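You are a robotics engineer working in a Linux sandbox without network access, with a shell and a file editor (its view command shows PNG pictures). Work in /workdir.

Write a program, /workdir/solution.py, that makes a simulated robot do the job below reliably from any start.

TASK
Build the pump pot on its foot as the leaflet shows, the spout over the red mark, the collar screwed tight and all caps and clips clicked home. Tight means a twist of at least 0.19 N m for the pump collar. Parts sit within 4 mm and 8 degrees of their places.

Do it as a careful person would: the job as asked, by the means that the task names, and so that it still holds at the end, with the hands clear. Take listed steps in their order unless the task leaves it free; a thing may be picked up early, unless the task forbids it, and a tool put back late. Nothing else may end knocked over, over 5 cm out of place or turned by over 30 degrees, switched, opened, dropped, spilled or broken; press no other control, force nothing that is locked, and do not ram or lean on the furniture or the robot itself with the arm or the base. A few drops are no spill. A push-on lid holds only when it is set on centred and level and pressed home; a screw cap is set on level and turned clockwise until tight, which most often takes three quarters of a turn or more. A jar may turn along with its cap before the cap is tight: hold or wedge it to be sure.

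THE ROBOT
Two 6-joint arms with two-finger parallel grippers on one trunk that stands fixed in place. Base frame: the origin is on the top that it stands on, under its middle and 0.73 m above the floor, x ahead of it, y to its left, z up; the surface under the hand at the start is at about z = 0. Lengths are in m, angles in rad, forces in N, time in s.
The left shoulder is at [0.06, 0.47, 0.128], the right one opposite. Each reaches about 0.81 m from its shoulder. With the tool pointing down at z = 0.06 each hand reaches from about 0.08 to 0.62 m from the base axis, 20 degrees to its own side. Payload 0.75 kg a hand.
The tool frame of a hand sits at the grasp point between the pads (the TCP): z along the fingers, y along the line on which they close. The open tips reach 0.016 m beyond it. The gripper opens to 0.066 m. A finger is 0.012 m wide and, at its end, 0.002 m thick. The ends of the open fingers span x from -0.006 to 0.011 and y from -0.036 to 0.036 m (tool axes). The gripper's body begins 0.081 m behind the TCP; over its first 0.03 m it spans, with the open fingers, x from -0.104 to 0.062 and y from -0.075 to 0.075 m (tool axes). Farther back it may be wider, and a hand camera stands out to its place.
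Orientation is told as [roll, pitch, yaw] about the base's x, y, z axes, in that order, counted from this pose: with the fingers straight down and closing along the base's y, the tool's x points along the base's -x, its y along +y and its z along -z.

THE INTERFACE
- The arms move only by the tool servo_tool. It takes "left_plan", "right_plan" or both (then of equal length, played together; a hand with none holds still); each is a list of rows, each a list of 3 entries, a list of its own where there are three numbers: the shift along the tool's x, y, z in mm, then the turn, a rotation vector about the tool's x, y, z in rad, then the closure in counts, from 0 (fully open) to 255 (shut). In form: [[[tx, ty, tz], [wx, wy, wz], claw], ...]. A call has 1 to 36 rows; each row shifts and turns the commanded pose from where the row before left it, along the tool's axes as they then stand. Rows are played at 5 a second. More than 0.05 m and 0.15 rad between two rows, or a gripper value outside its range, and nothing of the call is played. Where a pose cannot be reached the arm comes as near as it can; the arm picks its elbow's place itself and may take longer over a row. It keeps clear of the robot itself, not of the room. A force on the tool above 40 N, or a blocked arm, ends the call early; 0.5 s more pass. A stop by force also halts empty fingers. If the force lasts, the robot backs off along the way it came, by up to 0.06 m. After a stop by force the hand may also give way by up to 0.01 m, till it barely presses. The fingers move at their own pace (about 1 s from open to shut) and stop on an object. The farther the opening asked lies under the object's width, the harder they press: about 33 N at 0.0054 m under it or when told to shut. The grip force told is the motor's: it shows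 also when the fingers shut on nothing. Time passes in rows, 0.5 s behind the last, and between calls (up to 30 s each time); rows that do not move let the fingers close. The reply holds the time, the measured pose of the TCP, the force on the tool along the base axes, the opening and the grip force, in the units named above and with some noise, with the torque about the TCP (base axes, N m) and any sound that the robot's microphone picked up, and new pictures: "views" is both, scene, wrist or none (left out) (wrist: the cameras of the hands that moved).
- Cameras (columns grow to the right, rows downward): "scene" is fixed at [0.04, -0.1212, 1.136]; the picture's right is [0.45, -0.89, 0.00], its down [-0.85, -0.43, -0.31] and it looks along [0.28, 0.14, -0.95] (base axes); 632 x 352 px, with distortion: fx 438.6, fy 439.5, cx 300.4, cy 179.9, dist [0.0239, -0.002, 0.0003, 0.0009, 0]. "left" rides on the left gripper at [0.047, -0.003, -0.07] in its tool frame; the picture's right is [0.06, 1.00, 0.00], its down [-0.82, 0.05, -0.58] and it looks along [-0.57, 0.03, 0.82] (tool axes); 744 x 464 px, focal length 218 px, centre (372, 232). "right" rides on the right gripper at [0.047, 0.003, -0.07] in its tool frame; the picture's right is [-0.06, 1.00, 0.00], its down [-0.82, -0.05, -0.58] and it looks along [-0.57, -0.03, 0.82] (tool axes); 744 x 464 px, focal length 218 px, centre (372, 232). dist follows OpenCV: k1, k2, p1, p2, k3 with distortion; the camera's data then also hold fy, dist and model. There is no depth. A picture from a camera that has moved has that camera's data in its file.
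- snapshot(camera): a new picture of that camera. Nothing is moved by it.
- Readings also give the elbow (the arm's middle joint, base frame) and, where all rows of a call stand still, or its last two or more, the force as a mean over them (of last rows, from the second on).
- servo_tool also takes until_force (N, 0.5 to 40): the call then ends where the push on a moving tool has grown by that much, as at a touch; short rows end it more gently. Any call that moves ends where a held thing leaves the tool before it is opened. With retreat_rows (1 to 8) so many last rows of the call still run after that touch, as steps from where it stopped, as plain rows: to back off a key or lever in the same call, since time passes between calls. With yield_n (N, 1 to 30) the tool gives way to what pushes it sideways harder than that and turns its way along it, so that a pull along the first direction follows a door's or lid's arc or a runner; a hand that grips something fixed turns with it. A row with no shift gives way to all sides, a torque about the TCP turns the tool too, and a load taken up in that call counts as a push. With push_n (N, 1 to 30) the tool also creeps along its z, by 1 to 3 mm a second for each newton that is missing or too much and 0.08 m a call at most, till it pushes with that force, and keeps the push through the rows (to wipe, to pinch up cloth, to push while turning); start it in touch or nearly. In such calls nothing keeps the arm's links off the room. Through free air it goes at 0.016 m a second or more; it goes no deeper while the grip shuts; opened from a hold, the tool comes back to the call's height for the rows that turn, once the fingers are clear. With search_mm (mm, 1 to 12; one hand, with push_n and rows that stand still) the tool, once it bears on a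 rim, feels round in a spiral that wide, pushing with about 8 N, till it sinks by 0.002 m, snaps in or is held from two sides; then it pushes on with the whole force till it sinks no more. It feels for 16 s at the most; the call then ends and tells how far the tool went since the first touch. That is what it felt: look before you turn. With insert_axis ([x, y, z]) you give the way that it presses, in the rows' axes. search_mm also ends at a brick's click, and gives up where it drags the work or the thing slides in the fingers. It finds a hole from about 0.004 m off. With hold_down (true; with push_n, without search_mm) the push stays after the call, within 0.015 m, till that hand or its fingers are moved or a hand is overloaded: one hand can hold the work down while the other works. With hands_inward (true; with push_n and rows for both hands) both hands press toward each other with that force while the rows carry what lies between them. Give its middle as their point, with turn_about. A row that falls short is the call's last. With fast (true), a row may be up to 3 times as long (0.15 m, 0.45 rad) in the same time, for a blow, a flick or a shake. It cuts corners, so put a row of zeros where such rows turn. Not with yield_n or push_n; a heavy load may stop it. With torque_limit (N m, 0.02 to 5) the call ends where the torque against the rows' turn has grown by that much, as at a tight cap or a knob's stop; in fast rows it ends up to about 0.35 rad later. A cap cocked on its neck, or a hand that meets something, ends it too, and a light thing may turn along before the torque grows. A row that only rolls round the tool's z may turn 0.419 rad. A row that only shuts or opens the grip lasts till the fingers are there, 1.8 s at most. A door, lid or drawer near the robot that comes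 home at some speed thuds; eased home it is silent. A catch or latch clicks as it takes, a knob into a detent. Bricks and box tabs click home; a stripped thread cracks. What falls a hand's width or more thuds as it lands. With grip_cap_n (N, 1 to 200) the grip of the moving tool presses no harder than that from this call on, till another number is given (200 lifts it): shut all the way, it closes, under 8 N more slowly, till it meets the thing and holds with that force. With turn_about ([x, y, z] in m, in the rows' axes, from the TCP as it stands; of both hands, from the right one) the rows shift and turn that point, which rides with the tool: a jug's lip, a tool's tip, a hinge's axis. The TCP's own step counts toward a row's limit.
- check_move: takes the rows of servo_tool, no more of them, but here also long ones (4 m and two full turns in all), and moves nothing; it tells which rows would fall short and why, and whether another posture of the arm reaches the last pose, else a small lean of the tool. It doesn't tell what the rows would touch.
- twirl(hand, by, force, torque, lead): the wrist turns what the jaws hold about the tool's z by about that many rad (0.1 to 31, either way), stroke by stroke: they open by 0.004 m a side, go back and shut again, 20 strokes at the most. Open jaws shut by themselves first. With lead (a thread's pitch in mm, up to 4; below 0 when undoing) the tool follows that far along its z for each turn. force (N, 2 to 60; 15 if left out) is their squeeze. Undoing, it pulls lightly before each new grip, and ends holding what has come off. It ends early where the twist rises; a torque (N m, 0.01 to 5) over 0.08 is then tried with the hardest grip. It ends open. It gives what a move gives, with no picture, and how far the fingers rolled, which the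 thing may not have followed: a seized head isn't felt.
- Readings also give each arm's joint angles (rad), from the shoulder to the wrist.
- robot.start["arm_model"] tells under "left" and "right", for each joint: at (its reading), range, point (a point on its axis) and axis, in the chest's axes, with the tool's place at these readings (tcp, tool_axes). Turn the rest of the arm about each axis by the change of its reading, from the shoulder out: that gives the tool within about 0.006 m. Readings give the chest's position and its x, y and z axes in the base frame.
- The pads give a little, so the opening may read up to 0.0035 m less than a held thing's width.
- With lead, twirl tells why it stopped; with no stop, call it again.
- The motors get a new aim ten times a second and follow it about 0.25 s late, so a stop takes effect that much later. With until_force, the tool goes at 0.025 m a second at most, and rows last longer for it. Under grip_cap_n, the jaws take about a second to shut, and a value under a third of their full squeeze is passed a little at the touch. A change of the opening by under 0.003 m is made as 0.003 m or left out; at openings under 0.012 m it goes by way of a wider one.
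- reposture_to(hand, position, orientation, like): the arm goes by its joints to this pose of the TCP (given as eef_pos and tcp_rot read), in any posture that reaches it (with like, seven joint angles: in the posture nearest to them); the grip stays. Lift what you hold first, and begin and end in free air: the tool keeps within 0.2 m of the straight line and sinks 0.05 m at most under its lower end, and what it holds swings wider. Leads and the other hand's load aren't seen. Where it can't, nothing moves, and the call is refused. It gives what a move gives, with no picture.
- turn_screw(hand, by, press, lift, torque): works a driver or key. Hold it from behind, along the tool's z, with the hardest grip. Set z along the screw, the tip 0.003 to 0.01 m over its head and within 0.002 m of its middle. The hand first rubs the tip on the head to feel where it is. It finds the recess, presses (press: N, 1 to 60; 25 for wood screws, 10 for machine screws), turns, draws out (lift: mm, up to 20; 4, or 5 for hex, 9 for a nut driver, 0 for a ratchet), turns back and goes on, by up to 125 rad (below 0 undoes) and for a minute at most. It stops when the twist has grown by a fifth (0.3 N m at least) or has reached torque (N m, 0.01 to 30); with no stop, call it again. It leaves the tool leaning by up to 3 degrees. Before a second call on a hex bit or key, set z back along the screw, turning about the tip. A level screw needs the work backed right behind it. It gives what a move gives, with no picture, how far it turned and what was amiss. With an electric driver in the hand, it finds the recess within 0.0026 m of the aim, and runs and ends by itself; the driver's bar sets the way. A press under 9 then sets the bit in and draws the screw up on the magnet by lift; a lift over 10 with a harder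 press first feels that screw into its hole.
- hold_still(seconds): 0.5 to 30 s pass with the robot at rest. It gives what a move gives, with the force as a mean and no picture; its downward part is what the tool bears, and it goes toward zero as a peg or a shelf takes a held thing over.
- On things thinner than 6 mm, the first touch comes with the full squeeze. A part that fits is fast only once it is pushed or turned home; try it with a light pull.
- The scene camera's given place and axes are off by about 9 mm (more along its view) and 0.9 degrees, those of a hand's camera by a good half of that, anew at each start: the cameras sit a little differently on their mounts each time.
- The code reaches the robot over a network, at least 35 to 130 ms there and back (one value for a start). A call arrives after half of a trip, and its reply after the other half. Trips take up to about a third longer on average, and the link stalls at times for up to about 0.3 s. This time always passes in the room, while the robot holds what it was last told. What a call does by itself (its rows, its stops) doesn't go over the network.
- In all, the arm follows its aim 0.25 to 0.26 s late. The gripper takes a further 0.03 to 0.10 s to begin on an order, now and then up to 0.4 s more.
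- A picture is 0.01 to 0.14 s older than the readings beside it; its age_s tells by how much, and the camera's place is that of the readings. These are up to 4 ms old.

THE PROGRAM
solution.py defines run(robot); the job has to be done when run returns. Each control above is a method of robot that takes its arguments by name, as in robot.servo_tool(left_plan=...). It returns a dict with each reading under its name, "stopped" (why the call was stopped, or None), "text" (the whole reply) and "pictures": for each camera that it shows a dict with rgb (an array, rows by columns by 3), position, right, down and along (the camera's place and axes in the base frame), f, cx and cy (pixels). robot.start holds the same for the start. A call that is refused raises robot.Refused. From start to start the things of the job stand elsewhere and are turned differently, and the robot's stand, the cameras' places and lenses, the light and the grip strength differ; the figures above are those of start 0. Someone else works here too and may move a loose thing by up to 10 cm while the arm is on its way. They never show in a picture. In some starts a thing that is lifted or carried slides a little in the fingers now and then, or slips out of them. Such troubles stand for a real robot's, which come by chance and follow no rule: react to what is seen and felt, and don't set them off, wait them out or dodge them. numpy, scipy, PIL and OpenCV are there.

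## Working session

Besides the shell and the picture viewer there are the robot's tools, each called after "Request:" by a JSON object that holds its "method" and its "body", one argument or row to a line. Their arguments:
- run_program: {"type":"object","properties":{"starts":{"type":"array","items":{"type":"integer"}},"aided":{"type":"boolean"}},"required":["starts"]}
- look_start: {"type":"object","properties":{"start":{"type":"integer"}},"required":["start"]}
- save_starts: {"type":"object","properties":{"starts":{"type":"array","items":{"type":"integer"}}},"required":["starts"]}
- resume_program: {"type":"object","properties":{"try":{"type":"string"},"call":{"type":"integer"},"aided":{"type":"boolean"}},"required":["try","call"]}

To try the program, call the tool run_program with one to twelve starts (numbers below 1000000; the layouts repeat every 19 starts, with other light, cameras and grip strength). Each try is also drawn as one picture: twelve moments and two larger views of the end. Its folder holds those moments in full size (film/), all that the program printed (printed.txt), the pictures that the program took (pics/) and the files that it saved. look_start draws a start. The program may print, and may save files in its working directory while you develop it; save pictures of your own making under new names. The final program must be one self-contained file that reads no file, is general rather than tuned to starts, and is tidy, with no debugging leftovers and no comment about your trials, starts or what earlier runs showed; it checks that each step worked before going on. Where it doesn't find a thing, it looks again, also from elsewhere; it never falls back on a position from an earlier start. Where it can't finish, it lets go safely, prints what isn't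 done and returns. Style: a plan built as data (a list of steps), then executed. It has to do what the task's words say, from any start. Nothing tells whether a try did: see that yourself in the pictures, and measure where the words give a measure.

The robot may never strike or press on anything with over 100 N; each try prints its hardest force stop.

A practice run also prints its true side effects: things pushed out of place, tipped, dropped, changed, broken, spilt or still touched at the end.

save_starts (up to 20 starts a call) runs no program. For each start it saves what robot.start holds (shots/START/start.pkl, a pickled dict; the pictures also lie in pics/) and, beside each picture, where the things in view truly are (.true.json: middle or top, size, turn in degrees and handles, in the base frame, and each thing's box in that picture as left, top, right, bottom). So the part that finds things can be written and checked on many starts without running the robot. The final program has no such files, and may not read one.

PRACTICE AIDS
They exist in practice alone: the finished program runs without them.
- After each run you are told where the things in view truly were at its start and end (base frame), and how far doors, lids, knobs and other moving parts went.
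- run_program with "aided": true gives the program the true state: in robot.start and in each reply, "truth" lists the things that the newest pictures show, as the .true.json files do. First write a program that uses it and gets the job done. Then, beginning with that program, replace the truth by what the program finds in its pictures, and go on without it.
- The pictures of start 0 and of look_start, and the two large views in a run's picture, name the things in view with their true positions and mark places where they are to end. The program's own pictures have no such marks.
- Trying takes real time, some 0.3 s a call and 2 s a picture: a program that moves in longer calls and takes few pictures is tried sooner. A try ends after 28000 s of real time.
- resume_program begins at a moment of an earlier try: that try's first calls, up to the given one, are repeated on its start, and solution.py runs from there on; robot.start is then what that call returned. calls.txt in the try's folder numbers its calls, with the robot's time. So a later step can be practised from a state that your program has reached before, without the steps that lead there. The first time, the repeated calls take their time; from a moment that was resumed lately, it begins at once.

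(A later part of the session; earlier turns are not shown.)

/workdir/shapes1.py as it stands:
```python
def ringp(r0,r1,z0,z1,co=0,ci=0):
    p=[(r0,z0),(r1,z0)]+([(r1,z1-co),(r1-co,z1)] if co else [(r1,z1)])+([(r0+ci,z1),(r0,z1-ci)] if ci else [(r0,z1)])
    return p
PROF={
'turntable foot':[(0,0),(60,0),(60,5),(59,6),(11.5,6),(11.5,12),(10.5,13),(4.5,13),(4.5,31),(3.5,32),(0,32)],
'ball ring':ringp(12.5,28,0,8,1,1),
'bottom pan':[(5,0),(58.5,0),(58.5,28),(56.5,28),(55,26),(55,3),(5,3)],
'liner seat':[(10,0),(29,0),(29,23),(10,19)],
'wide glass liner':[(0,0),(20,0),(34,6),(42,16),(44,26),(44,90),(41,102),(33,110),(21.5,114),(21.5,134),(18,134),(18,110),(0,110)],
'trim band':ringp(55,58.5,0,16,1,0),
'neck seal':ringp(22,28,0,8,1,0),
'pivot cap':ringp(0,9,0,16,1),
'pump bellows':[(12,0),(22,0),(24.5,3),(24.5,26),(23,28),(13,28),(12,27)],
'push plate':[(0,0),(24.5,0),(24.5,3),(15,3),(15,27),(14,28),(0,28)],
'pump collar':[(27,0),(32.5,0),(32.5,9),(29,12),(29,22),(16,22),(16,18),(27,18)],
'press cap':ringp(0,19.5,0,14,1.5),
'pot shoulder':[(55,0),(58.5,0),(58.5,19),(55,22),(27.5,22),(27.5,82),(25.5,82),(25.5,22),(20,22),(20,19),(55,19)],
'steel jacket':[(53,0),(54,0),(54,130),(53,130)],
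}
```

```bash
cd /workdir && cat vis1.py shapes2.py vw.py dev.py
```

```text
from scipy.spatial import ConvexHull
def unit(v): return v/np.maximum(np.linalg.norm(v,axis=-1,keepdims=True),1e-12)
def pose(R=np.eye(3),p=(0,0,0)):
    T=np.eye(4);T[:3,:3]=R;T[:3,3]=p;return T
def inv(T): return pose(T[:3,:3].T,-T[:3,:3].T@T[:3,3])
def apply(T,P): return P@T[:3,:3].T+T[:3,3]
def box(x0,x1,y0,y1,z0,z1): return [(x,y,z) for x in(x0,x1) for y in(y0,y1) for z in(z0,z1)]
class Shape:
    """profile: (r,z) mm, anticlockwise (out along the bottom, up the outside)"""
    def __init__(s,profile=(),blocks=()):
        s.prof=np.array(profile,float).reshape(-1,2)/1000
        s.seg=np.roll(s.prof,-1,0)-s.prof;s.nrm=unit(s.seg[:,::-1]*[1,-1])
        s.blocks=[np.array(b,float)/1000 for b in blocks];s.hulls=[];E=[]
        for k,b in enumerate(s.blocks):
            H=ConvexHull(b);s.hulls.append(np.unique(H.equations.round(6),axis=0))
            for f,nb in enumerate(H.neighbors):
                for j,g in enumerate(nb):
                    if g>f and H.equations[f,:3]@H.equations[g,:3]<.999:
                        a,c=np.delete(H.simplices[f],j);E.append((b[a],b[c],H.equations[f,:3],H.equations[g,:3]))
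        s.lines=E
        s.size=max([np.linalg.norm(b,axis=1).max() for b in s.blocks]+list(np.linalg.norm(s.prof,axis=1)))
    def edges(s,eye,step):
        P=[];T=[];A=[];B=[];I=[]
        def add(p,t,a,b,i):
            P.append(p);I.append(np.full(len(p),i))
            for L,v in((T,t),(A,a),(B,b)): L.append(np.broadcast_to(v,p.shape))
        rho,az=np.hypot(eye[0],eye[1]),np.arctan2(eye[1],eye[0])
        for i,(r,z) in enumerate(s.prof):
            n0,n1=s.nrm[i-1],s.nrm[i]
            if r>0:
                a=az+np.linspace(0,2*np.pi,int(2*np.pi*r/step)+6,endpoint=False);u=np.c_[np.cos(a),np.sin(a),0*a]
                add(u*r+UP*z,np.cross(UP,u),u*n0[0]+UP*n0[1],u*n1[0]+UP*n1[1],i)
            k=n1[0]*r-n1[1]*(eye[2]-z)
            if abs(k)<abs(n1[0])*rho and r+s.seg[i,0]/2>0:
                m=int(np.linalg.norm(s.seg[i])/step+.6);q=s.prof[i]+(np.arange(m)[:,None]+.5)/max(m,1)*s.seg[i]
                for sg in(-1,1):
                    a=az+sg*np.arccos(k/n1[0]/rho);u=np.array([np.cos(a),np.sin(a),0]);n=u*n1[0]+UP*n1[1];v=unit(eye-u*r-UP*z)*.3
                    add(q[:,:1]*u+q[:,1:]*UP,unit(u*s.seg[i,0]+UP*s.seg[i,1]),n+v,n-v,100+i)
        for i,(a,b,n0,n1) in enumerate(s.lines):
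            m=int(np.linalg.norm(b-a)/step+.6);add(a+(np.arange(m)[:,None]+.5)/max(m,1)*(b-a),unit(b-a),n0,n1,200+i)
        P,T,A,B,I=map(np.concatenate,(P,T,A,B,I));V=eye-P
        fa,fb=(A*V).sum(1)>0,(B*V).sum(1)>0;N=unit(A+B)
        k=(fa!=fb)|(fa&((A*B).sum(1)<.85));k[k]=~s.hides(eye,P[k]+N[k]*2e-4)
        return P[k],T[k],N[k],(fa!=fb)[k],I[k]
    def hides(s,eye,P):
        D=P-eye;hit=np.zeros(len(P),bool)
        if len(s.prof):
            a,b=s.nrm.T;c=(s.nrm*s.prof).sum(1)-b*eye[2];e=b*D[:,2:]
            qa=a*a*(D[:,:2]**2).sum(1)[:,None]-e*e;qb=a*a*(D[:,:2]@eye[:2])[:,None]+c*e;qc=a*a*(eye[:2]@eye[:2])-c*c
            disc=qb*qb-qa*qc;qa=np.where(abs(qa)<1e-16,1e-16,qa)
            for sg in(-1,1):
                t=(-qb+sg*np.sqrt(np.maximum(disc,0)))/qa
                r=np.hypot(eye[0]+t*D[:,:1],eye[1]+t*D[:,1:2])-s.prof[:,0];z=eye[2]+t*D[:,2:]-s.prof[:,1]
                u=(r*s.seg[:,0]+z*s.seg[:,1])/(s.seg**2).sum(1)
                hit|=((disc>-1e-16)&(t>0)&(t<1)&(u>=0)&(u<=1)&(abs(r*a+z*b)<1e-5)).any(1)
        for H in s.hulls:
            o=H[:,:3]@eye+H[:,3];d=D@H[:,:3].T;t=-o/np.where(abs(d)<1e-12,1e-12,d)
            hit|=np.where(d<0,t,0).max(1,initial=0)<np.where(d>=0,t,1).min(1,initial=1)
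        return hit
class View:
    def __init__(s,c):
        rgb=c['rgb']
        if 'dist' in c:
            K=np.array([[c['f'],0,c['cx']],[0,c['fy'],c['cy']],[0,0,1]]);K2=K.copy();K2[1,1]=c['f']
            rgb=cv2.undistort(rgb,K,np.array(c['dist']),None,K2)
        s.rgb=rgb;s.f=c['f'];s.c=np.array([c['cx'],c['cy']])-PIX
        s.read=pose(Rot.from_matrix(np.c_[c['right'],c['down'],c['along']]).as_matrix(),c['position']);s.T=s.read.copy()
        s.free=np.zeros(rgb.shape[:2],np.uint8);s.free[3:-3,3:-3]=1
    def pix(s,X): return X[...,:2]/np.maximum(X[...,2:],1e-4)*s.f+s.c
    def at(s,P): return s.pix(apply(inv(s.T),P))
    def sees(s,uv):
        h,w=s.free.shape;return s.free[np.clip(uv[...,1]+.5,0,h-1).astype(int),np.clip(uv[...,0]+.5,0,w-1).astype(int)]>0
    def sample(s,uv):
        m=uv.reshape(len(uv),-1,2).astype(np.float32)
        return cv2.remap(s.rgb.astype(np.float32),m,None,cv2.INTER_CUBIC,borderMode=cv2.BORDER_REPLICATE).reshape(uv.shape[:-1]+(3,))
    def outline(s,shape,T,others=(),px=3.):
        M=inv(s.T)@T;eye=inv(M)[:3,3]
        P,Tn,N,sil,I=shape.edges(eye,px*max(np.linalg.norm(eye),.06)/s.f)
        X=apply(M,P);uv=s.pix(X);k=(X[:,2]>.01)&s.sees(uv)
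        for o,To in others:
            if k.any():
                Q=inv(To)@T;k[k]=~o.hides(apply(Q,eye),apply(Q,P[k]+N[k]*3e-4))
        P,Tn,N,sil,I,X,uv=(a[k] for a in(P,Tn,N,sil,I,X,uv))
        n=unit(s.pix(X+Tn@M[:3,:3].T*1e-4)-uv)[:,::-1]*[1,-1]
        n*=np.where(((s.pix(X+N@M[:3,:3].T*1e-4)-uv)*n).sum(1)<0,-1,1)[:,None]
        return P,uv,n,sil,I
    def steps(s,uv,n,reach):
        d=np.arange(-reach-1,reach+1.01,.5)
        g=uv[:,None,None]+d[:,None,None]*n[:,None,None]+np.array([-1.3,0,1.3])[:,None]*(n[:,::-1]*[1,-1])[:,None,None]
        C=s.sample(g).mean(2);G=np.linalg.norm(C[:,3:]-C[:,:-3],axis=2);d=(d[3:]+d[:-3])/2
        a,b,c=G[:,:-2],G[:,1:-1],G[:,2:];top=(b>a)&(b>=c)
        off=d[1:-1]+.25*(a-c)/np.minimum(a-2*b+c,-1e-6)*top
        lvl=C.mean(2);k=b/(6+.1*lvl[:,2:-3])
        return off,top*k*k/(1+k*k)*(1+.15*np.log1p(k))
PIX=0.5
def pick_edge(off,w,at,sig):
    k=(w*np.exp(-.5*((off-at[:,None])/sig)**2)).argmax(1);i=np.arange(len(k));return off[i,k],w[i,k]
PROF={'turntable foot': [(0.0, 0.0), (60.0248, 0.0), (60.0248, 6.2514), (59.1766, 7.4357), (11.9945, 7.4357), (11.9945, 12.9281), (10.4664, 14.4971), (4.9463, 14.4971), (4.9463, 29.6874), (3.5314, 31.5294), (0.0, 31.5294)], 'ball ring': [(12.5986, 0.0), (28.0022, 0.0), (28.0022, 6.39), (27.2857, 7.3788), (13.6097, 7.3788), (12.5986, 6.39)], 'bottom pan': [(5.458, 0.0), (57.4997, 0.0), (57.4997, 27.2168), (55.9886, 27.2168), (54.7077, 25.8629), (54.7077, 3.0465), (5.458, 3.0465)], 'liner seat': [(9.6682, 0.0), (29.0097, 0.0), (29.0097, 22.1505), (9.6682, 17.2377)], 'wide glass liner': [(0.0, -0.0), (20.8706, -0.0), (32.6134, 8.3708), (40.9006, 17.5505), (43.8487, 29.3942), (43.8487, 85.0212), (40.8894, 97.6306), (33.8055, 107.5774), (20.9722, 112.446), (20.9722, 132.4897), (17.1164, 132.4897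), (17.1164, 107.5774), (0.0, 107.5774)], 'trim band': [(54.9667, -0.0), (58.1797, -0.0), (58.1797, 14.5277), (57.452, 15.468), (54.9667, 15.468)], 'neck seal': [(22.3577, -0.0), (27.6156, -0.0), (27.6156, 6.7924), (27.1943, 7.8363), (22.3577, 7.8363)], 'pivot cap': [(0.0, -0.0), (8.934, -0.0), (8.934, 14.0519), (7.9471, 15.1556), (0.0, 15.1556)], 'pump bellows': [(11.8613, 0.0), (20.6132, 0.0), (24.514, 1.4965), (24.514, 25.5063), (23.5528, 27.6591), (13.354, 27.6591), (11.8613, 26.037)], 'push plate': [(0.0, 0.0), (24.7077, 0.0), (24.7077, 3.655), (15.013, 3.655), (15.013, 26.1333), (13.5043, 27.6955), (0.0, 27.6955)], 'pump collar': [(29.4626, -0.0), (31.9344, -0.0), (31.9344, 8.7443), (27.9128, 11.1634), (27.9128, 21.2504), (15.625, 21.2504), (15.625, 18.9928), (29.4626, 18.9928)], 'press cap': [(0.0, 0.0), (20.9095, 0.0), (20.9095, 11.374), (18.3918, 13.6515), (0.0, 13.6515)], 'pot shoulder': [(55.0, -0.0), (57.9594, -0.0), (57.9594, 19.2847), (56.4034, 22.4579), (28.1945, 22.4579), (28.1945, 82.1583), (26.6858, 82.1583), (25.6701, 81.1362), (25.6701, 22.4579), (21.2106, 22.4579), (21.2106, 22.1122), (55.0, 22.1122)], 'steel jacket': [(53, 0), (54, 0), (54, 130), (53, 130)]}from base import *
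def pics(path):
    out=[]
    for e in pickle.load(open(path,'rb')):
        d=e[3] if isinstance(e,tuple) else e
        for k,c in d.get('pictures',{}).items(): out.append((k,c,d))
    return out
def gam(rgb,g=0.6): return (255*(rgb[...,::-1]/255.)**g).astype('uint8')
def sheet(ims,n,name='v/a.png',s=1):
    H=max(i.shape[0] for i in ims);W=max(i.shape[1] for i in ims)
    ims=[cv2.copyMakeBorder(np.ascontiguousarray(i),0,H-i.shape[0],0,W-i.shape[1],0) for i in ims]
    ims+=[ims[0]*0]*(-len(ims)%n)
    im=np.vstack([np.hstack(ims[i:i+n]) for i in range(0,len(ims),n)])
    cv2.imwrite(name,cv2.resize(im,None,fx=s,fy=s,interpolation=cv2.INTER_AREA if s<1 else cv2.INTER_CUBIC))
def proj(c,P):
    X=np.asarray(P)-c['position'];z=X@c['along'];return np.stack([X@c['right']/z*c['f']+c['cx'],X@c['down']/z*c['f']+c['cy']],-1)
def look(c,P,half,n=380):
    a=np.asarray(P)-c['position'];D=np.linalg.norm(a);a=a/D;r=np.cross(a,[0,0,1]);r/=np.linalg.norm(r);d=np.cross(a,r)
    u,v=np.meshgrid(*[np.linspace(-half,half,n)]*2);m=proj(c,np.asarray(P)+u[...,None]*r+v[...,None]*d).astype('f')
    return cv2.remap(c['rgb'],m[...,0],m[...,1],cv2.INTER_CUBIC)
from vw import *
import scipy.optimize as so
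np.set_printoptions(precision=3,suppress=True,linewidth=200)
for f in ('plan1.py','vis1.py','shapes1.py'): exec(open(f).read())
def truthT(t):
    c=np.array(t['centre']);R=Rz(np.radians(t['yaw']))
    if t['name']=='turntable foot': c=c+R@[0,.006,0]
    return pose(R,[c[0],c[1],t['foot_top_z'][0]])
def gradmap(v):
    I=cv2.GaussianBlur(v.rgb.astype('f'),(0,0),1.0);gx,gy=cv2.Sobel(I,-1,1,0)/4,cv2.Sobel(I,-1,0,1)/4
    a,b=(gx*gx-gy*gy).sum(2),2*(gx*gy).sum(2);m=np.hypot(a,b);s=(6+.1*I.mean(2))**2
    return np.dstack([a,b])/(m+s)[...,None]*v.free[...,None]
def shiftsearch(G,uv,n,R):
    K=np.zeros((2,)+G.shape[:2],'f');i=np.round(uv).astype(int);lo=i.min(0);hi=i.max(0)+1
    K=np.zeros((hi[1]-lo[1],hi[0]-lo[0],2),'f');np.add.at(K,(i[:,1]-lo[1],i[:,0]-lo[0]),np.c_[n[:,0]**2-n[:,1]**2,2*n[:,0]*n[:,1]])
    Gp=cv2.copyMakeBorder(G,R,R,R,R,0)[lo[1]:hi[1]+2*R,lo[0]:hi[0]+2*R]
    S=cv2.matchTemplate(Gp,K,cv2.TM_CCORR)/len(uv);y,x=np.unravel_index(S.argmax(),S.shape);return np.array([x-R,y-R]),S.max()
def draw(v,items,s=2,crop=None):
    im=cv2.resize(gam(v.rgb,.65),None,fx=s,fy=s,interpolation=cv2.INTER_CUBIC)
    for sh,T in items:
        for u in v.outline(sh,T,px=4)[1]: cv2.circle(im,tuple(((u+.5)*s*16-8).astype(int)),12,(0,255,0),-1,cv2.LINE_AA,4)
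    return im
def zoom(v,P,half,items=(),n=470,g=.65,others=()):
    P=np.asarray(P,float);a=P-v.T[:3,3];D=np.linalg.norm(a);a=a/D;r=unit(np.cross(a,UP));d=np.cross(a,r)
    uu,vv=np.meshgrid(*[np.linspace(-half,half,n)]*2);m=v.at(P+uu[...,None]*r+vv[...,None]*d).astype('f')
    im=np.ascontiguousarray(gam(cv2.remap(v.rgb,m[...,0],m[...,1],cv2.INTER_CUBIC),g))
    for sh,T in items:
        X=apply(T,v.outline(sh,T,others,px=3)[0])-v.T[:3,3];u=(np.c_[X@r,X@d]/(X@a)[:,None]*D/half+1)/2*(n-1)
        for w in u: cv2.circle(im,tuple((w*16).astype(int)),14,(0,255,0),-1,cv2.LINE_AA,4)
    return im
```

```bash
cd /workdir && cat ba2.py; cat ex3.py; cat shapes1.py | cut -c1-260; cat v/all.txt | head -60
```

```text
from dev import *
import sys,os
V,T=pickle.load(open('v/V2.pkl' if os.path.exists('v/V2.pkl') else 'v/V1.pkl','rb'))
for v in V:
    v.qj=q6(v.d[v.h+'_joint angles']);v.tool=pose(*fk(v.h,v.qj)[::-1])
    if not hasattr(v,'prior'): v.prior=None;v.info=np.eye(6)*0
def _pix(s,X):
    xy=X[...,:2]/np.maximum(X[...,2:],1e-4);return xy*(1+getattr(s,'k1',0)*np.minimum((xy*xy).sum(-1,keepdims=True),5))*s.f+s.c
View.pix=_pix
def dT(x): return pose(rv(x[:3]),x[3:])
def dlog(D): return np.r_[lg(D[:3,:3]),D[:3,3]]
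def axes(h,q):
    s=SG[h];R=Rz(s*q[0]);o=np.array([.06,-s*.47,.128]);A=[(o,s*UP),(o,R[:,1])];R=R@Ry(q[1]);e=o+R@[.06,0,.3];A.append((e,R[:,1]));R=R@Ry(q[2]);w=e+R[:,2]*.3
    A.append((w,s*R[:,2]));R=R@Rz(s*q[3]);A.append((w,R[:,1]));R=R@Ry(q[4]);A.append((w,s*R[:,2]));return A,(o,e,w,R[:,2])
def grav(h,q):
    A,(o,e,w,z)=axes(h,q);M=[(1,.8,(o+e)/2+0),(2,.9,(e+w)/2),(4,.65,w+z*.09)]
    return np.array([sum(np.cross(c-p,[0,0,-9.81*m])@a for k,m,c in M if j<=k) for j,(p,a) in enumerate(A)])
def predict(v,x):
    g=grav(v.h,v.qj);q=v.qj+x[:6]+x[12:18]*g+x[18:24]*v.dir
    A,(o,e,w,z)=axes(v.h,q);F=pose(*fk(v.h,q)[::-1]);F[:3,3]+=(e-o)*x[30]+(w-e)*x[31]
    return pose(p=o)@dT(x[24:30]*[1,1,0,1,1,1])@pose(p=-o)@F@inv(v.tool)@v.read@dT(x[6:12])
LOGS=[e for e in pickle.load(open('runs/007_start1/LOG.pkl','rb')) if isinstance(e,tuple)];k=0;last={};dr={h:np.zeros(6) for h in SG}
for h,cp,cR,d in LOGS:
    q=q6(d[h+'_joint angles'])
    if h in last: dr[h]=np.where(abs(q-last[h])>.01,np.sign(q-last[h]),dr[h])
    last[h]=q
    if 'what' in d: V[k].dir=dr[h].copy();V[k].cq=ik(h,cp,cR);k+=1
del LOGS
def kinfit(show=False):
    for h in SG:
        G=[v for v in V if v.h==h and v.q>.55 and v.n>400];w=np.r_[[1/.002]*3,[1/.0007]*3]
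        f=lambda x:np.r_[np.concatenate([dlog(inv(predict(v,x))@v.T)*w for v in G]),x/.05]
        r=so.least_squares(f,np.zeros(32),loss='soft_l1',x_scale=.01);x=r.x
        E=np.array([dlog(inv(predict(v,x))@v.T) for v in G])
        if show: print(h,'off',np.degrees(x[:6]),'he',np.degrees(x[6:9]),x[9:12]*1e3,'\n comp',np.degrees(x[12:18]),'lash',np.degrees(x[18:24]),'base',np.degrees(x[24:26]),x[27:30]*1e3,'links',x[30:]*300,'\n res deg',np.degrees(np.median(abs(E[:,:3]),0))*1.5,'mm',np.median(abs(E[:,3:]),0)*1500)
        for v in V:
            if v.h==h: v.prior=predict(v,x)
def step(sig,dims):
    idx={};n=6*len(V);P={m:np.array(PROF[m],float) for m in T};S={m:Shape(PROF[m]) for m in T}
    for m in T:
        idx[m]=n;n+=2
        for a in(0,1):
            for val in np.unique(P[m][:,a]): idx[m,a,val]=n;n+=1
    ik0=n;n+=8
    H=np.eye(n)/(.0004 if dims else 1e-6)**2;b=np.zeros(n)
    for m in T:
        H[idx[m],idx[m]]=H[idx[m]+1,idx[m]+1]=1/(.0003 if m!='press cap' else .01)**2
        b[idx[m]:idx[m]+2]=(T0[m]-T[m])[:2,3]*H[idx[m],idx[m]]
        for a in(0,1):
            if (m,a,0) in idx: H[idx[m,a,0],idx[m,a,0]]=1e16
    H[ik0:,ik0:]=np.eye(8)*1e2
    for i,v in enumerate(V):
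        w=np.r_[[1/.004]*3,[1/.0015]*3]**2*10;c=np.arange(6*i,6*i+6);H[c,c]=w;b[c]=w*dlog(inv(v.T)@v.prior);v.n=0;v.q=0
        for m in T:
            p,uv,nn,sil,I=v.outline(S[m],T[m],[(S[o],T[o]) for o in T if o!=m and S[o].size>.08])
            if len(p)<8: continue
            o,w=pick_edge(*v.steps(uv,nn,int(sig*2.5)+1),np.zeros(len(p)),sig);v.n+=len(p);v.q+=(w*(abs(o)<1)).sum();w=w/(1+(o/sig*1.5)**2)**2*4
            M=inv(v.T)@T[m];X=apply(M,p);g=np.c_[nn,-(nn*X[:,:2]).sum(1)/X[:,2]]*v.f/X[:,2:]
            J=np.zeros((len(p),n));J[:,c]=np.c_[-np.cross(X,g),-g];J[:,idx[m]:idx[m]+2]=(g@v.T[:3,:3].T)[:,:2]
            xy=X[:,:2]/X[:,2:];j0=ik0+4*(v.h=='right');J[:,j0:j0+4]=np.c_[(nn*xy).sum(1)*v.f,nn*v.f,(nn*xy).sum(1)*(xy*xy).sum(1)*v.f]
            if np.linalg.norm(X.mean(0))<.22:
              gl=g@M[:3,:3];gd=[(gl[:,:2]*unit(p[:,:2])).sum(1),gl[:,2]];r=np.arange(len(p));L=len(P[m])
              for j,ww in((I%100,np.where(I>=100,.5,1)),((I%100+1)%L,np.where(I>=100,.5,0))):
                for a in(0,1): np.add.at(J,(r,[idx[m,a,x] for x in P[m][j,a]]),gd[a]*ww)
            else: w=w*.3
            u=np.flatnonzero(abs(J).sum(0));J=J[:,u];H[np.ix_(u,u)]+=J.T@(J*w[:,None]);b[u]+=J.T@(w*o)
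        v.q/=max(v.n,1)
    x=np.linalg.solve(H,b)
    for i,v in enumerate(V): 
        v.T=v.T@dT(x[6*i:6*i+6]);k=x[ik0+4*(v.h=='right'):][:4];v.c=v.c+k[1:3]*v.f;v.f*=1+k[0];v.k1=getattr(v,'k1',0)+k[3]
    for m in T:
        T[m][:2,3]+=x[idx[m]:idx[m]+2]
        if dims: PROF[m]=[tuple(float(round(val+1000*x[idx[m,a,val]],4)) for a,val in enumerate(pt)) for pt in P[m]]
T0={t['name']:truthT(t) for t in V[0].d['truth']};T0['press cap']=T['press cap'].copy()
exec(open('shapes2.py').read())
K={h:np.zeros(4) for h in SG}
if __name__=='__main__':
    kinfit(True)
    for v in V:
        if v.q<.6 or v.n<400: v.T=v.prior
    if len(sys.argv)<2:
      v=V[64];S=Shape(PROF['press cap']);p,uv,nn,*_=v.outline(S,T['press cap']);sh,sc=shiftsearch(gradmap(v),uv,nn,50)
      u=v.at(T['press cap'][:3,3]+UP*.01)+sh;d=v.T[:3,:3]@np.r_[(u-v.c)/v.f,1];T['press cap'][:2,3]=(v.T[:3,3]+d*(.01-v.T[2,3])/d[2])[:2]
    for sig,dims in((3,0),(2,0),(2,1),(1.5,1),(1.5,1),(1,1),(1,1),(1,1),(.8,1),(.8,1)):
        step(sig,dims);kinfit(sig==.8)
    for m in T: print(repr(m)+':',[(round(a,1),round(b,1)) for a,b in PROF[m]],',#',((T[m]-T0[m])[:2,3]*1e3).round(1))
    print([(v.f,v.c,v.k1) for v in (V[0],V[-1])])
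    0 and print([round(v.q,2) for v in V].__repr__().replace('np.float64',''))
    pickle.dump((V,T),open('v/V2.pkl','wb'));open('shapes2.py','w').write('PROF='+repr(PROF))
def run(robot):
    T={t['name']:t for t in robot.start['truth']}
    print(robot.start['truth'].__class__,len(T))
    A={h:Arm(robot,h) for h in('left','right')}
    A['right'].go([0.28,-0.45,0.25]);A['left'].go([0.28,0.45,0.25])
    LOG.append(robot.snapshot(camera='scene'))
    for n,c,s in EXTRA: T[n]=dict(name=n,centre=c,size=s,foot_top_z=[0,s[2]])
    W=world(T,LX);rng=np.random.default_rng(1)
    for h in A:
        a=A[h]
        for n,t in T.items():
            c=np.array(t['centre'])
            if (c[1]>0.02)!=(h=='left'): continue
            size=max(t['size']);used=[]
            for el in ((80,50,50,25,25) if size>.1 or 'spout' in n else (75,45,22)):
                best=None
                for it in range(400):
                    az=rng.uniform(-np.pi,np.pi);e=np.radians(el+rng.uniform(-5,5));D=rng.uniform(.06,.2)+size*.3
                    if any(u[0]==el and np.cos(u[1]-az)>0 for u in used): continue
                    off=rng.uniform(0.05,.2) if size>.06 else rng.uniform(0.1,.9)
                    R=tool(az,np.pi/2-e-off);cam=c-D*np.array([np.cos(az)*np.cos(e),np.sin(az)*np.cos(e),-np.sin(e)])
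                    p=cam-R@[.047,0,-.07];q=ik(h,p,R)
                    if not okq(q) or (best and best[0]<D) or clear(h,q,W)[0]<.025: continue
                    best=(D,q,az)
                if not best: print('no view',n,el);continue
                used.append((el,best[2]));r=route(h,ik(h,a.cp,a.cR),best[1],W,.02)
                if not r: print('no route',n,el);continue
                for q in r[:-1]: a.goq(q)
                d=a.goq(r[-1],hold=2,views='wrist');d['what']=n
        r=route(h,ik(h,a.cp,a.cR),ik(h,[.28,-SG[h]*.45,.25],R0),W)
        for q in r: a.goq(q)
    pickle.dump(LOG,open('LOG.pkl','wb'))
def ringp(r0,r1,z0,z1,co=0,ci=0):
    p=[(r0,z0),(r1,z0)]+([(r1,z1-co),(r1-co,z1)] if co else [(r1,z1)])+([(r0+ci,z1),(r0,z1-ci)] if ci else [(r0,z1)])
    return p
PROF={
'turntable foot':[(0,0),(60,0),(60,5),(59,6),(11.5,6),(11.5,12),(10.5,13),(4.5,13),(4.5,31),(3.5,32),(0,32)],
'ball ring':ringp(12.5,28,0,8,1,1),
'bottom pan':[(5,0),(58.5,0),(58.5,28),(56.5,28),(55,26),(55,3),(5,3)],
'liner seat':[(10,0),(29,0),(29,23),(10,19)],
'wide glass liner':[(0,0),(20,0),(34,6),(42,16),(44,26),(44,90),(41,102),(33,110),(21.5,114),(21.5,134),(18,134),(18,110),(0,110)],
'trim band':ringp(55,58.5,0,16,1,0),
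'neck seal':ringp(22,28,0,8,1,0),
'pivot cap':ringp(0,9,0,16,1),
'pump bellows':[(12,0),(22,0),(24.5,3),(24.5,26),(23,28),(13,28),(12,27)],
'push plate':[(0,0),(24.5,0),(24.5,3),(15,3),(15,27),(14,28),(0,28)],
'pump collar':[(27,0),(32.5,0),(32.5,9),(29,12),(29,22),(16,22),(16,18),(27,18)],
'press cap':ringp(0,19.5,0,14,1.5),
'pot shoulder':[(55,0),(58.5,0),(58.5,19),(55,22),(27.5,22),(27.5,82),(25.5,82),(25.5,22),(20,22),(20,19),(55,19)],
'steel jacket':[(53,0),(54,0),(54,130),(53,130)],
}
dict_keys(['stopped', 'text', 'clock', 'left_eef_pos', 'left_tcp_rot', 'left_force', 'left_ft_torque', 'left_width', 'left_gripper_force', 'left_joint angles', 'left_elbow', 'right_eef_pos', 'right_tcp_rot', 'right_force', 'right_ft_torque', 'right_width', 'right_gripper_force', 'right_joint angles', 'right_elbow', 'chest position', 'chest axes', 'pictures', 'arm_model'])
turntable foot 19
    0 [0.263, 0.023, 0.016] [0.12, 0.132, 0.032] -89.0 0 [0.0, 0.032] 
    1 [0.312, 0.067, 0.016] [0.12, 0.132, 0.032] -81.0 0 [0.0, 0.032] 
    2 [0.253, 0.091, 0.016] [0.12, 0.132, 0.032] -14.0 0 [0.0, 0.032] 
    3 [0.345, 0.061, 0.016] [0.12, 0.132, 0.032] -87.0 0 [0.0, 0.032] 
    4 [0.306, 0.064, 0.016] [0.12, 0.132, 0.032] -171.0 0 [0.0, 0.032] 
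    5 [0.309, 0.025, 0.016] [0.12, 0.132, 0.032] -92.0 0 [0.0, 0.032] 
    6 [0.317, 0.06, 0.016] [0.12, 0.132, 0.032] -90.0 0 [0.0, 0.032] 
    7 [0.344, 0.195, 0.016] [0.12, 0.132, 0.032] 76.0 0 [0.0, 0.032] 
    8 [0.349, -0.029, 0.016] [0.12, 0.132, 0.032] -1.0 0 [0.0, 0.032] 
    9 [0.295, 0.113, 0.016] [0.12, 0.132, 0.032] -93.0 0 [0.0, 0.032] 
    10 [0.316, 0.006, 0.016] [0.12, 0.132, 0.032] -88.0 0 [0.0, 0.032] 
    11 [0.343, -0.028, 0.016] [0.12, 0.132, 0.032] -77.0 0 [0.0, 0.032] 
    12 [0.331, 0.076, 0.016] [0.12, 0.132, 0.032] -174.0 0 [0.0, 0.032] 
    13 [0.248, -0.066, 0.016] [0.12, 0.132, 0.032] -68.0 0 [0.0, 0.032] 
    14 [0.324, 0.069, 0.016] [0.12, 0.132, 0.032] -83.0 0 [0.0, 0.032] 
    15 [0.278, -0.044, 0.016] [0.12, 0.132, 0.032] 90.0 0 [0.0, 0.032] 
    16 [0.298, 0.02, 0.016] [0.12, 0.132, 0.032] 169.0 0 [0.0, 0.032] 
    17 [0.315, -0.057, 0.016] [0.12, 0.132, 0.032] 100.0 0 [0.0, 0.032] 
    18 [0.294, -0.033, 0.016] [0.12, 0.132, 0.032] -102.0 0 [0.0, 0.032] 
ball ring 19
    0 [0.125, 0.324, 0.004] [0.056, 0.056, 0.008] 134.0 0 [0.0, 0.008] 
    1 [0.159, 0.042, 0.004] [0.056, 0.056, 0.008] 76.0 0 [0.0, 0.008] 
    2 [0.096, 0.085, 0.004] [0.056, 0.056, 0.008] -63.0 0 [0.0, 0.008] 
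    3 [0.132, -0.036, 0.004] [0.056, 0.056, 0.008] -100.0 0 [0.0, 0.008] 
    4 [0.27, 0.192, 0.004] [0.056, 0.056, 0.008] -87.0 0 [0.0, 0.008] 
    5 [0.22, 0.17, 0.004] [0.056, 0.056, 0.008] 3.0 0 [0.0, 0.008] 
    6 [0.137, 0.059, 0.004] [0.056, 0.056, 0.008] -48.0 0 [0.0, 0.008] 
    7 [0.161, 0.215, 0.004] [0.056, 0.056, 0.008] 123.0 0 [0.0, 0.008] 
    8 [0.204, 0.101, 0.004] [0.056, 0.056, 0.008] -93.0 0 [0.0, 0.008] 
    9 [0.222, 0.235, 0.004] [0.056, 0.056, 0.008] 62.0 0 [0.0, 0.008] 
    10 [0.13, -0.043, 0.004] [0.056, 0.056, 0.008] 58.0 0 [0.0, 0.008] 
    11 [0.192, -0.006, 0.004] [0.056, 0.056, 0.008] 68.0 0 [0.0, 0.008] 
    12 [0.29, 0.2, 0.004] [0.056, 0.056, 0.008] 106.0 0 [0.0, 0.008] 
    13 [0.304, 0.241, 0.004] [0.056, 0.056, 0.008] 172.0 0 [0.0, 0.008] 
    14 [0.095, 0.191, 0.004] [0.056, 0.056, 0.008] 130.0 0 [0.0, 0.008] 
    15 [0.27, 0.104, 0.004] [0.056, 0.056, 0.008] -156.0 0 [0.0, 0.008] 
    16 [0.154, 0.065, 0.004] [0.056, 0.056, 0.008] 102.0 0 [0.0, 0.008] 
    17 [0.159, 0.035, 0.004] [0.056, 0.056, 0.008] 73.0 0 [0.0, 0.008] 
    18 [0.143, 0.182, 0.004] [0.056, 0.056, 0.008] 4.0 0 [0.0, 0.008] 
bottom pan 19
    0 [0.254, 0.353, 0.014] [0.117, 0.117, 0.028] -90.0 0 [0.0, 0.028] 
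    1 [0.146, 0.313, 0.014] [0.117, 0.117, 0.028] 157.0 0 [0.0, 0.028] 
    2 [0.222, 0.259, 0.014] [0.117, 0.117, 0.028] -98.0 0 [0.0, 0.028] 
    3 [0.199, 0.188, 0.014] [0.117, 0.117, 0.028] -2.0 0 [0.0, 0.028] 
    4 [0.096, 0.285, 0.014] [0.117, 0.117, 0.028] -43.0 0 [0.0, 0.028] 
    5 [0.169, 0.311, 0.014] [0.117, 0.117, 0.028] 89.0 0 [0.0, 0.028] 
    6 [0.293, 0.31, 0.014] [0.117, 0.117, 0.028] -90.0 0 [0.0, 0.028] 
    7 [0.292, 0.386, 0.014] [0.117, 0.117, 0.028] 93.0 0 [0.0, 0.028] 
    8 [0.221, 0.222, 0.014] [0.117, 0.117, 0.028] -98.0 0 [0.0, 0.028] 
    9 [0.243, 0.36, 0.014] [0.117, 0.117, 0.028] -90.0 0 [0.0, 0.028] 
    10 [0.293, 0.26, 0.014] [0.117, 0.117, 0.028] -90.0 0 [0.0, 0.028] 
    11 [0.259, 0.173, 0.014] [0.117, 0.117, 0.028] -83.0 0 [0.0, 0.028] 
    12 [0.196, 0.317, 0.014] [0.117, 0.117, 0.028] -176.0 0 [0.0, 0.028] 
    13 [0.272, 0.105, 0.014] [0.117, 0.117, 0.028] -77.0 0 [0.0, 0.028] 
    14 [0.286, 0.313, 0.014] [0.117, 0.117, 0.028] -90.0 0 [0.0, 0.028] 
    15 [0.289, 0.235, 0.014] [0.117, 0.117, 0.028] -89.0 0 [0.0, 0.028] 
    16 [0.099, 0.201, 0.014] [0.117, 0.117, 0.028] 94.0 0 [0.0, 0.028] 
    17 [0.214, 0.293, 0.014] [0.117, 0.117, 0.028] -81.0 0 [0.0, 0.028] 
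```

```bash
cd /workdir && ls runs runs/007_start1 v shots/0 shots/0/pics start0/pics; cat shots/0/pics/*scene*.true.json | head -c 2500
```

```text
runs:
002_start1
003_start1
004_start0
005_start0
006_start1
006_start3
006_start6
007_start1

runs/007_start1:
LOG.pkl
calls.txt
film
film.png
pics
printed.txt
solution.py

shots/0:
pics
start.pkl

shots/0/pics:
000_left.json
000_left.png
000_left.true.json
000_right.json
000_right.png
000_right.true.json
000_scene.json
000_scene.png
000_scene.true.json

start0/pics:
000_left.json
000_left.png
000_right.json
000_right.png
000_scene.json
000_scene.png

v:
V1.pkl
V2.pkl
a.png
all.txt
b.png
c.png
leaf0.png
leaf1.png
leaf2.png
leaf3.png
s0.png
s1.png
s2.png
s3.png
{"time_s": 0.0, "things": [{"name": "turntable foot", "centre": [0.263, 0.023, 0.016], "size": [0.12, 0.132, 0.032], "yaw": -89.0, "tilt": 0, "foot_top_z": [0.0, 0.032], "box": [268, 198, 313, 245]}, {"name": "ball ring", "centre": [0.125, 0.324, 0.004], "size": [0.056, 0.056, 0.008], "yaw": 134.0, "tilt": 0, "foot_top_z": [0.0, 0.008], "box": [155, 208, 176, 229]}, {"name": "bottom pan", "centre": [0.254, 0.353, 0.014], "size": [0.117, 0.117, 0.028], "yaw": -90.0, "tilt": 0, "foot_top_z": [0.0, 0.028], "box": [158, 151, 203, 193]}, {"name": "liner seat", "centre": [0.114, 0.044, 0.012], "size": [0.058, 0.058, 0.023], "yaw": -155.0, "tilt": 0, "foot_top_z": [0.0, 0.023], "box": [244, 257, 267, 282]}, {"name": "wide glass liner", "centre": [0.387, 0.287, 0.067], "size": [0.088, 0.088, 0.134], "yaw": -78.0, "tilt": 0, "foot_top_z": [0.0, 0.134], "box": [205, 119, 241, 154]}, {"name": "trim band", "centre": [0.219, 0.516, 0.008], "size": [0.117, 0.117, 0.016], "yaw": -18.0, "tilt": 0, "foot_top_z": [0.0, 0.016], "box": [102, 138, 146, 180]}, {"name": "neck seal", "centre":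 [0.149, -0.074, 0.004], "size": [0.056, 0.056, 0.008], "yaw": -174.0, "tilt": 0, "foot_top_z": [0.0, 0.008], "box": [292, 267, 315, 290]}, {"name": "riser tube", "centre": [0.458, -0.214, 0.015], "size": [0.047, 0.047, 0.134], "yaw": 38.0, "tilt": 81, "foot_top_z": [-0.02, 0.049], "box": [399, 182, 428, 201]}, {"name": "pump bellows", "centre": [0.277, -0.085, 0.014], "size": [0.049, 0.049, 0.028], "yaw": 172.0, "tilt": 0, "foot_top_z": [0.0, 0.028], "box": [320, 225, 339, 245]}, {"name": "pump spring", "centre": [0.312, -0.395, 0.014], "size": [0.022, 0.022, 0.027], "yaw": -89.0, "tilt": 0, "foot_top_z": [0.0, 0.027], "box": [442, 272, 452, 282]}, {"name": "push plate", "centre": [0.153, -0.173, 0.014], "size": [0.049, 0.049, 0.028], "yaw": -179.0, "tilt": 0, "foot_top_z": [0.0, 0.028], "box": [329, 285, 349, 305]}, {"name": "pivot cap", "centre": [0.288, 0.161, 0.008], "size": [0.018, 0.018, 0.016], "yaw": 64.0, "tilt": 0, "foot_top_z": [0.0, 0.016], "box": [245, 188, 252, 196]}, {"name": "steel jacket", "centre": [0.4, 0.467, 0.054], "size": [0.108, 0.108, 0.13], "yaw": -97.0, "tilt": 90, "foot_top_z": [0.0, 0.108], "box": [139, 80, 196, 130]}, {"name": "pot shoulder", "centre": [0.255, -0.194, 0.041], "size": [0.117, 0.117, 0.082], "yaw": -88.0, "tilt": 0, "foot_top_z": [0.0, 0.082], "box": [340, 238, 386, 285]}, {"name": "pouring spout", "centre": [0.269, 0.231, 0.007], "size": [0.014,
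```

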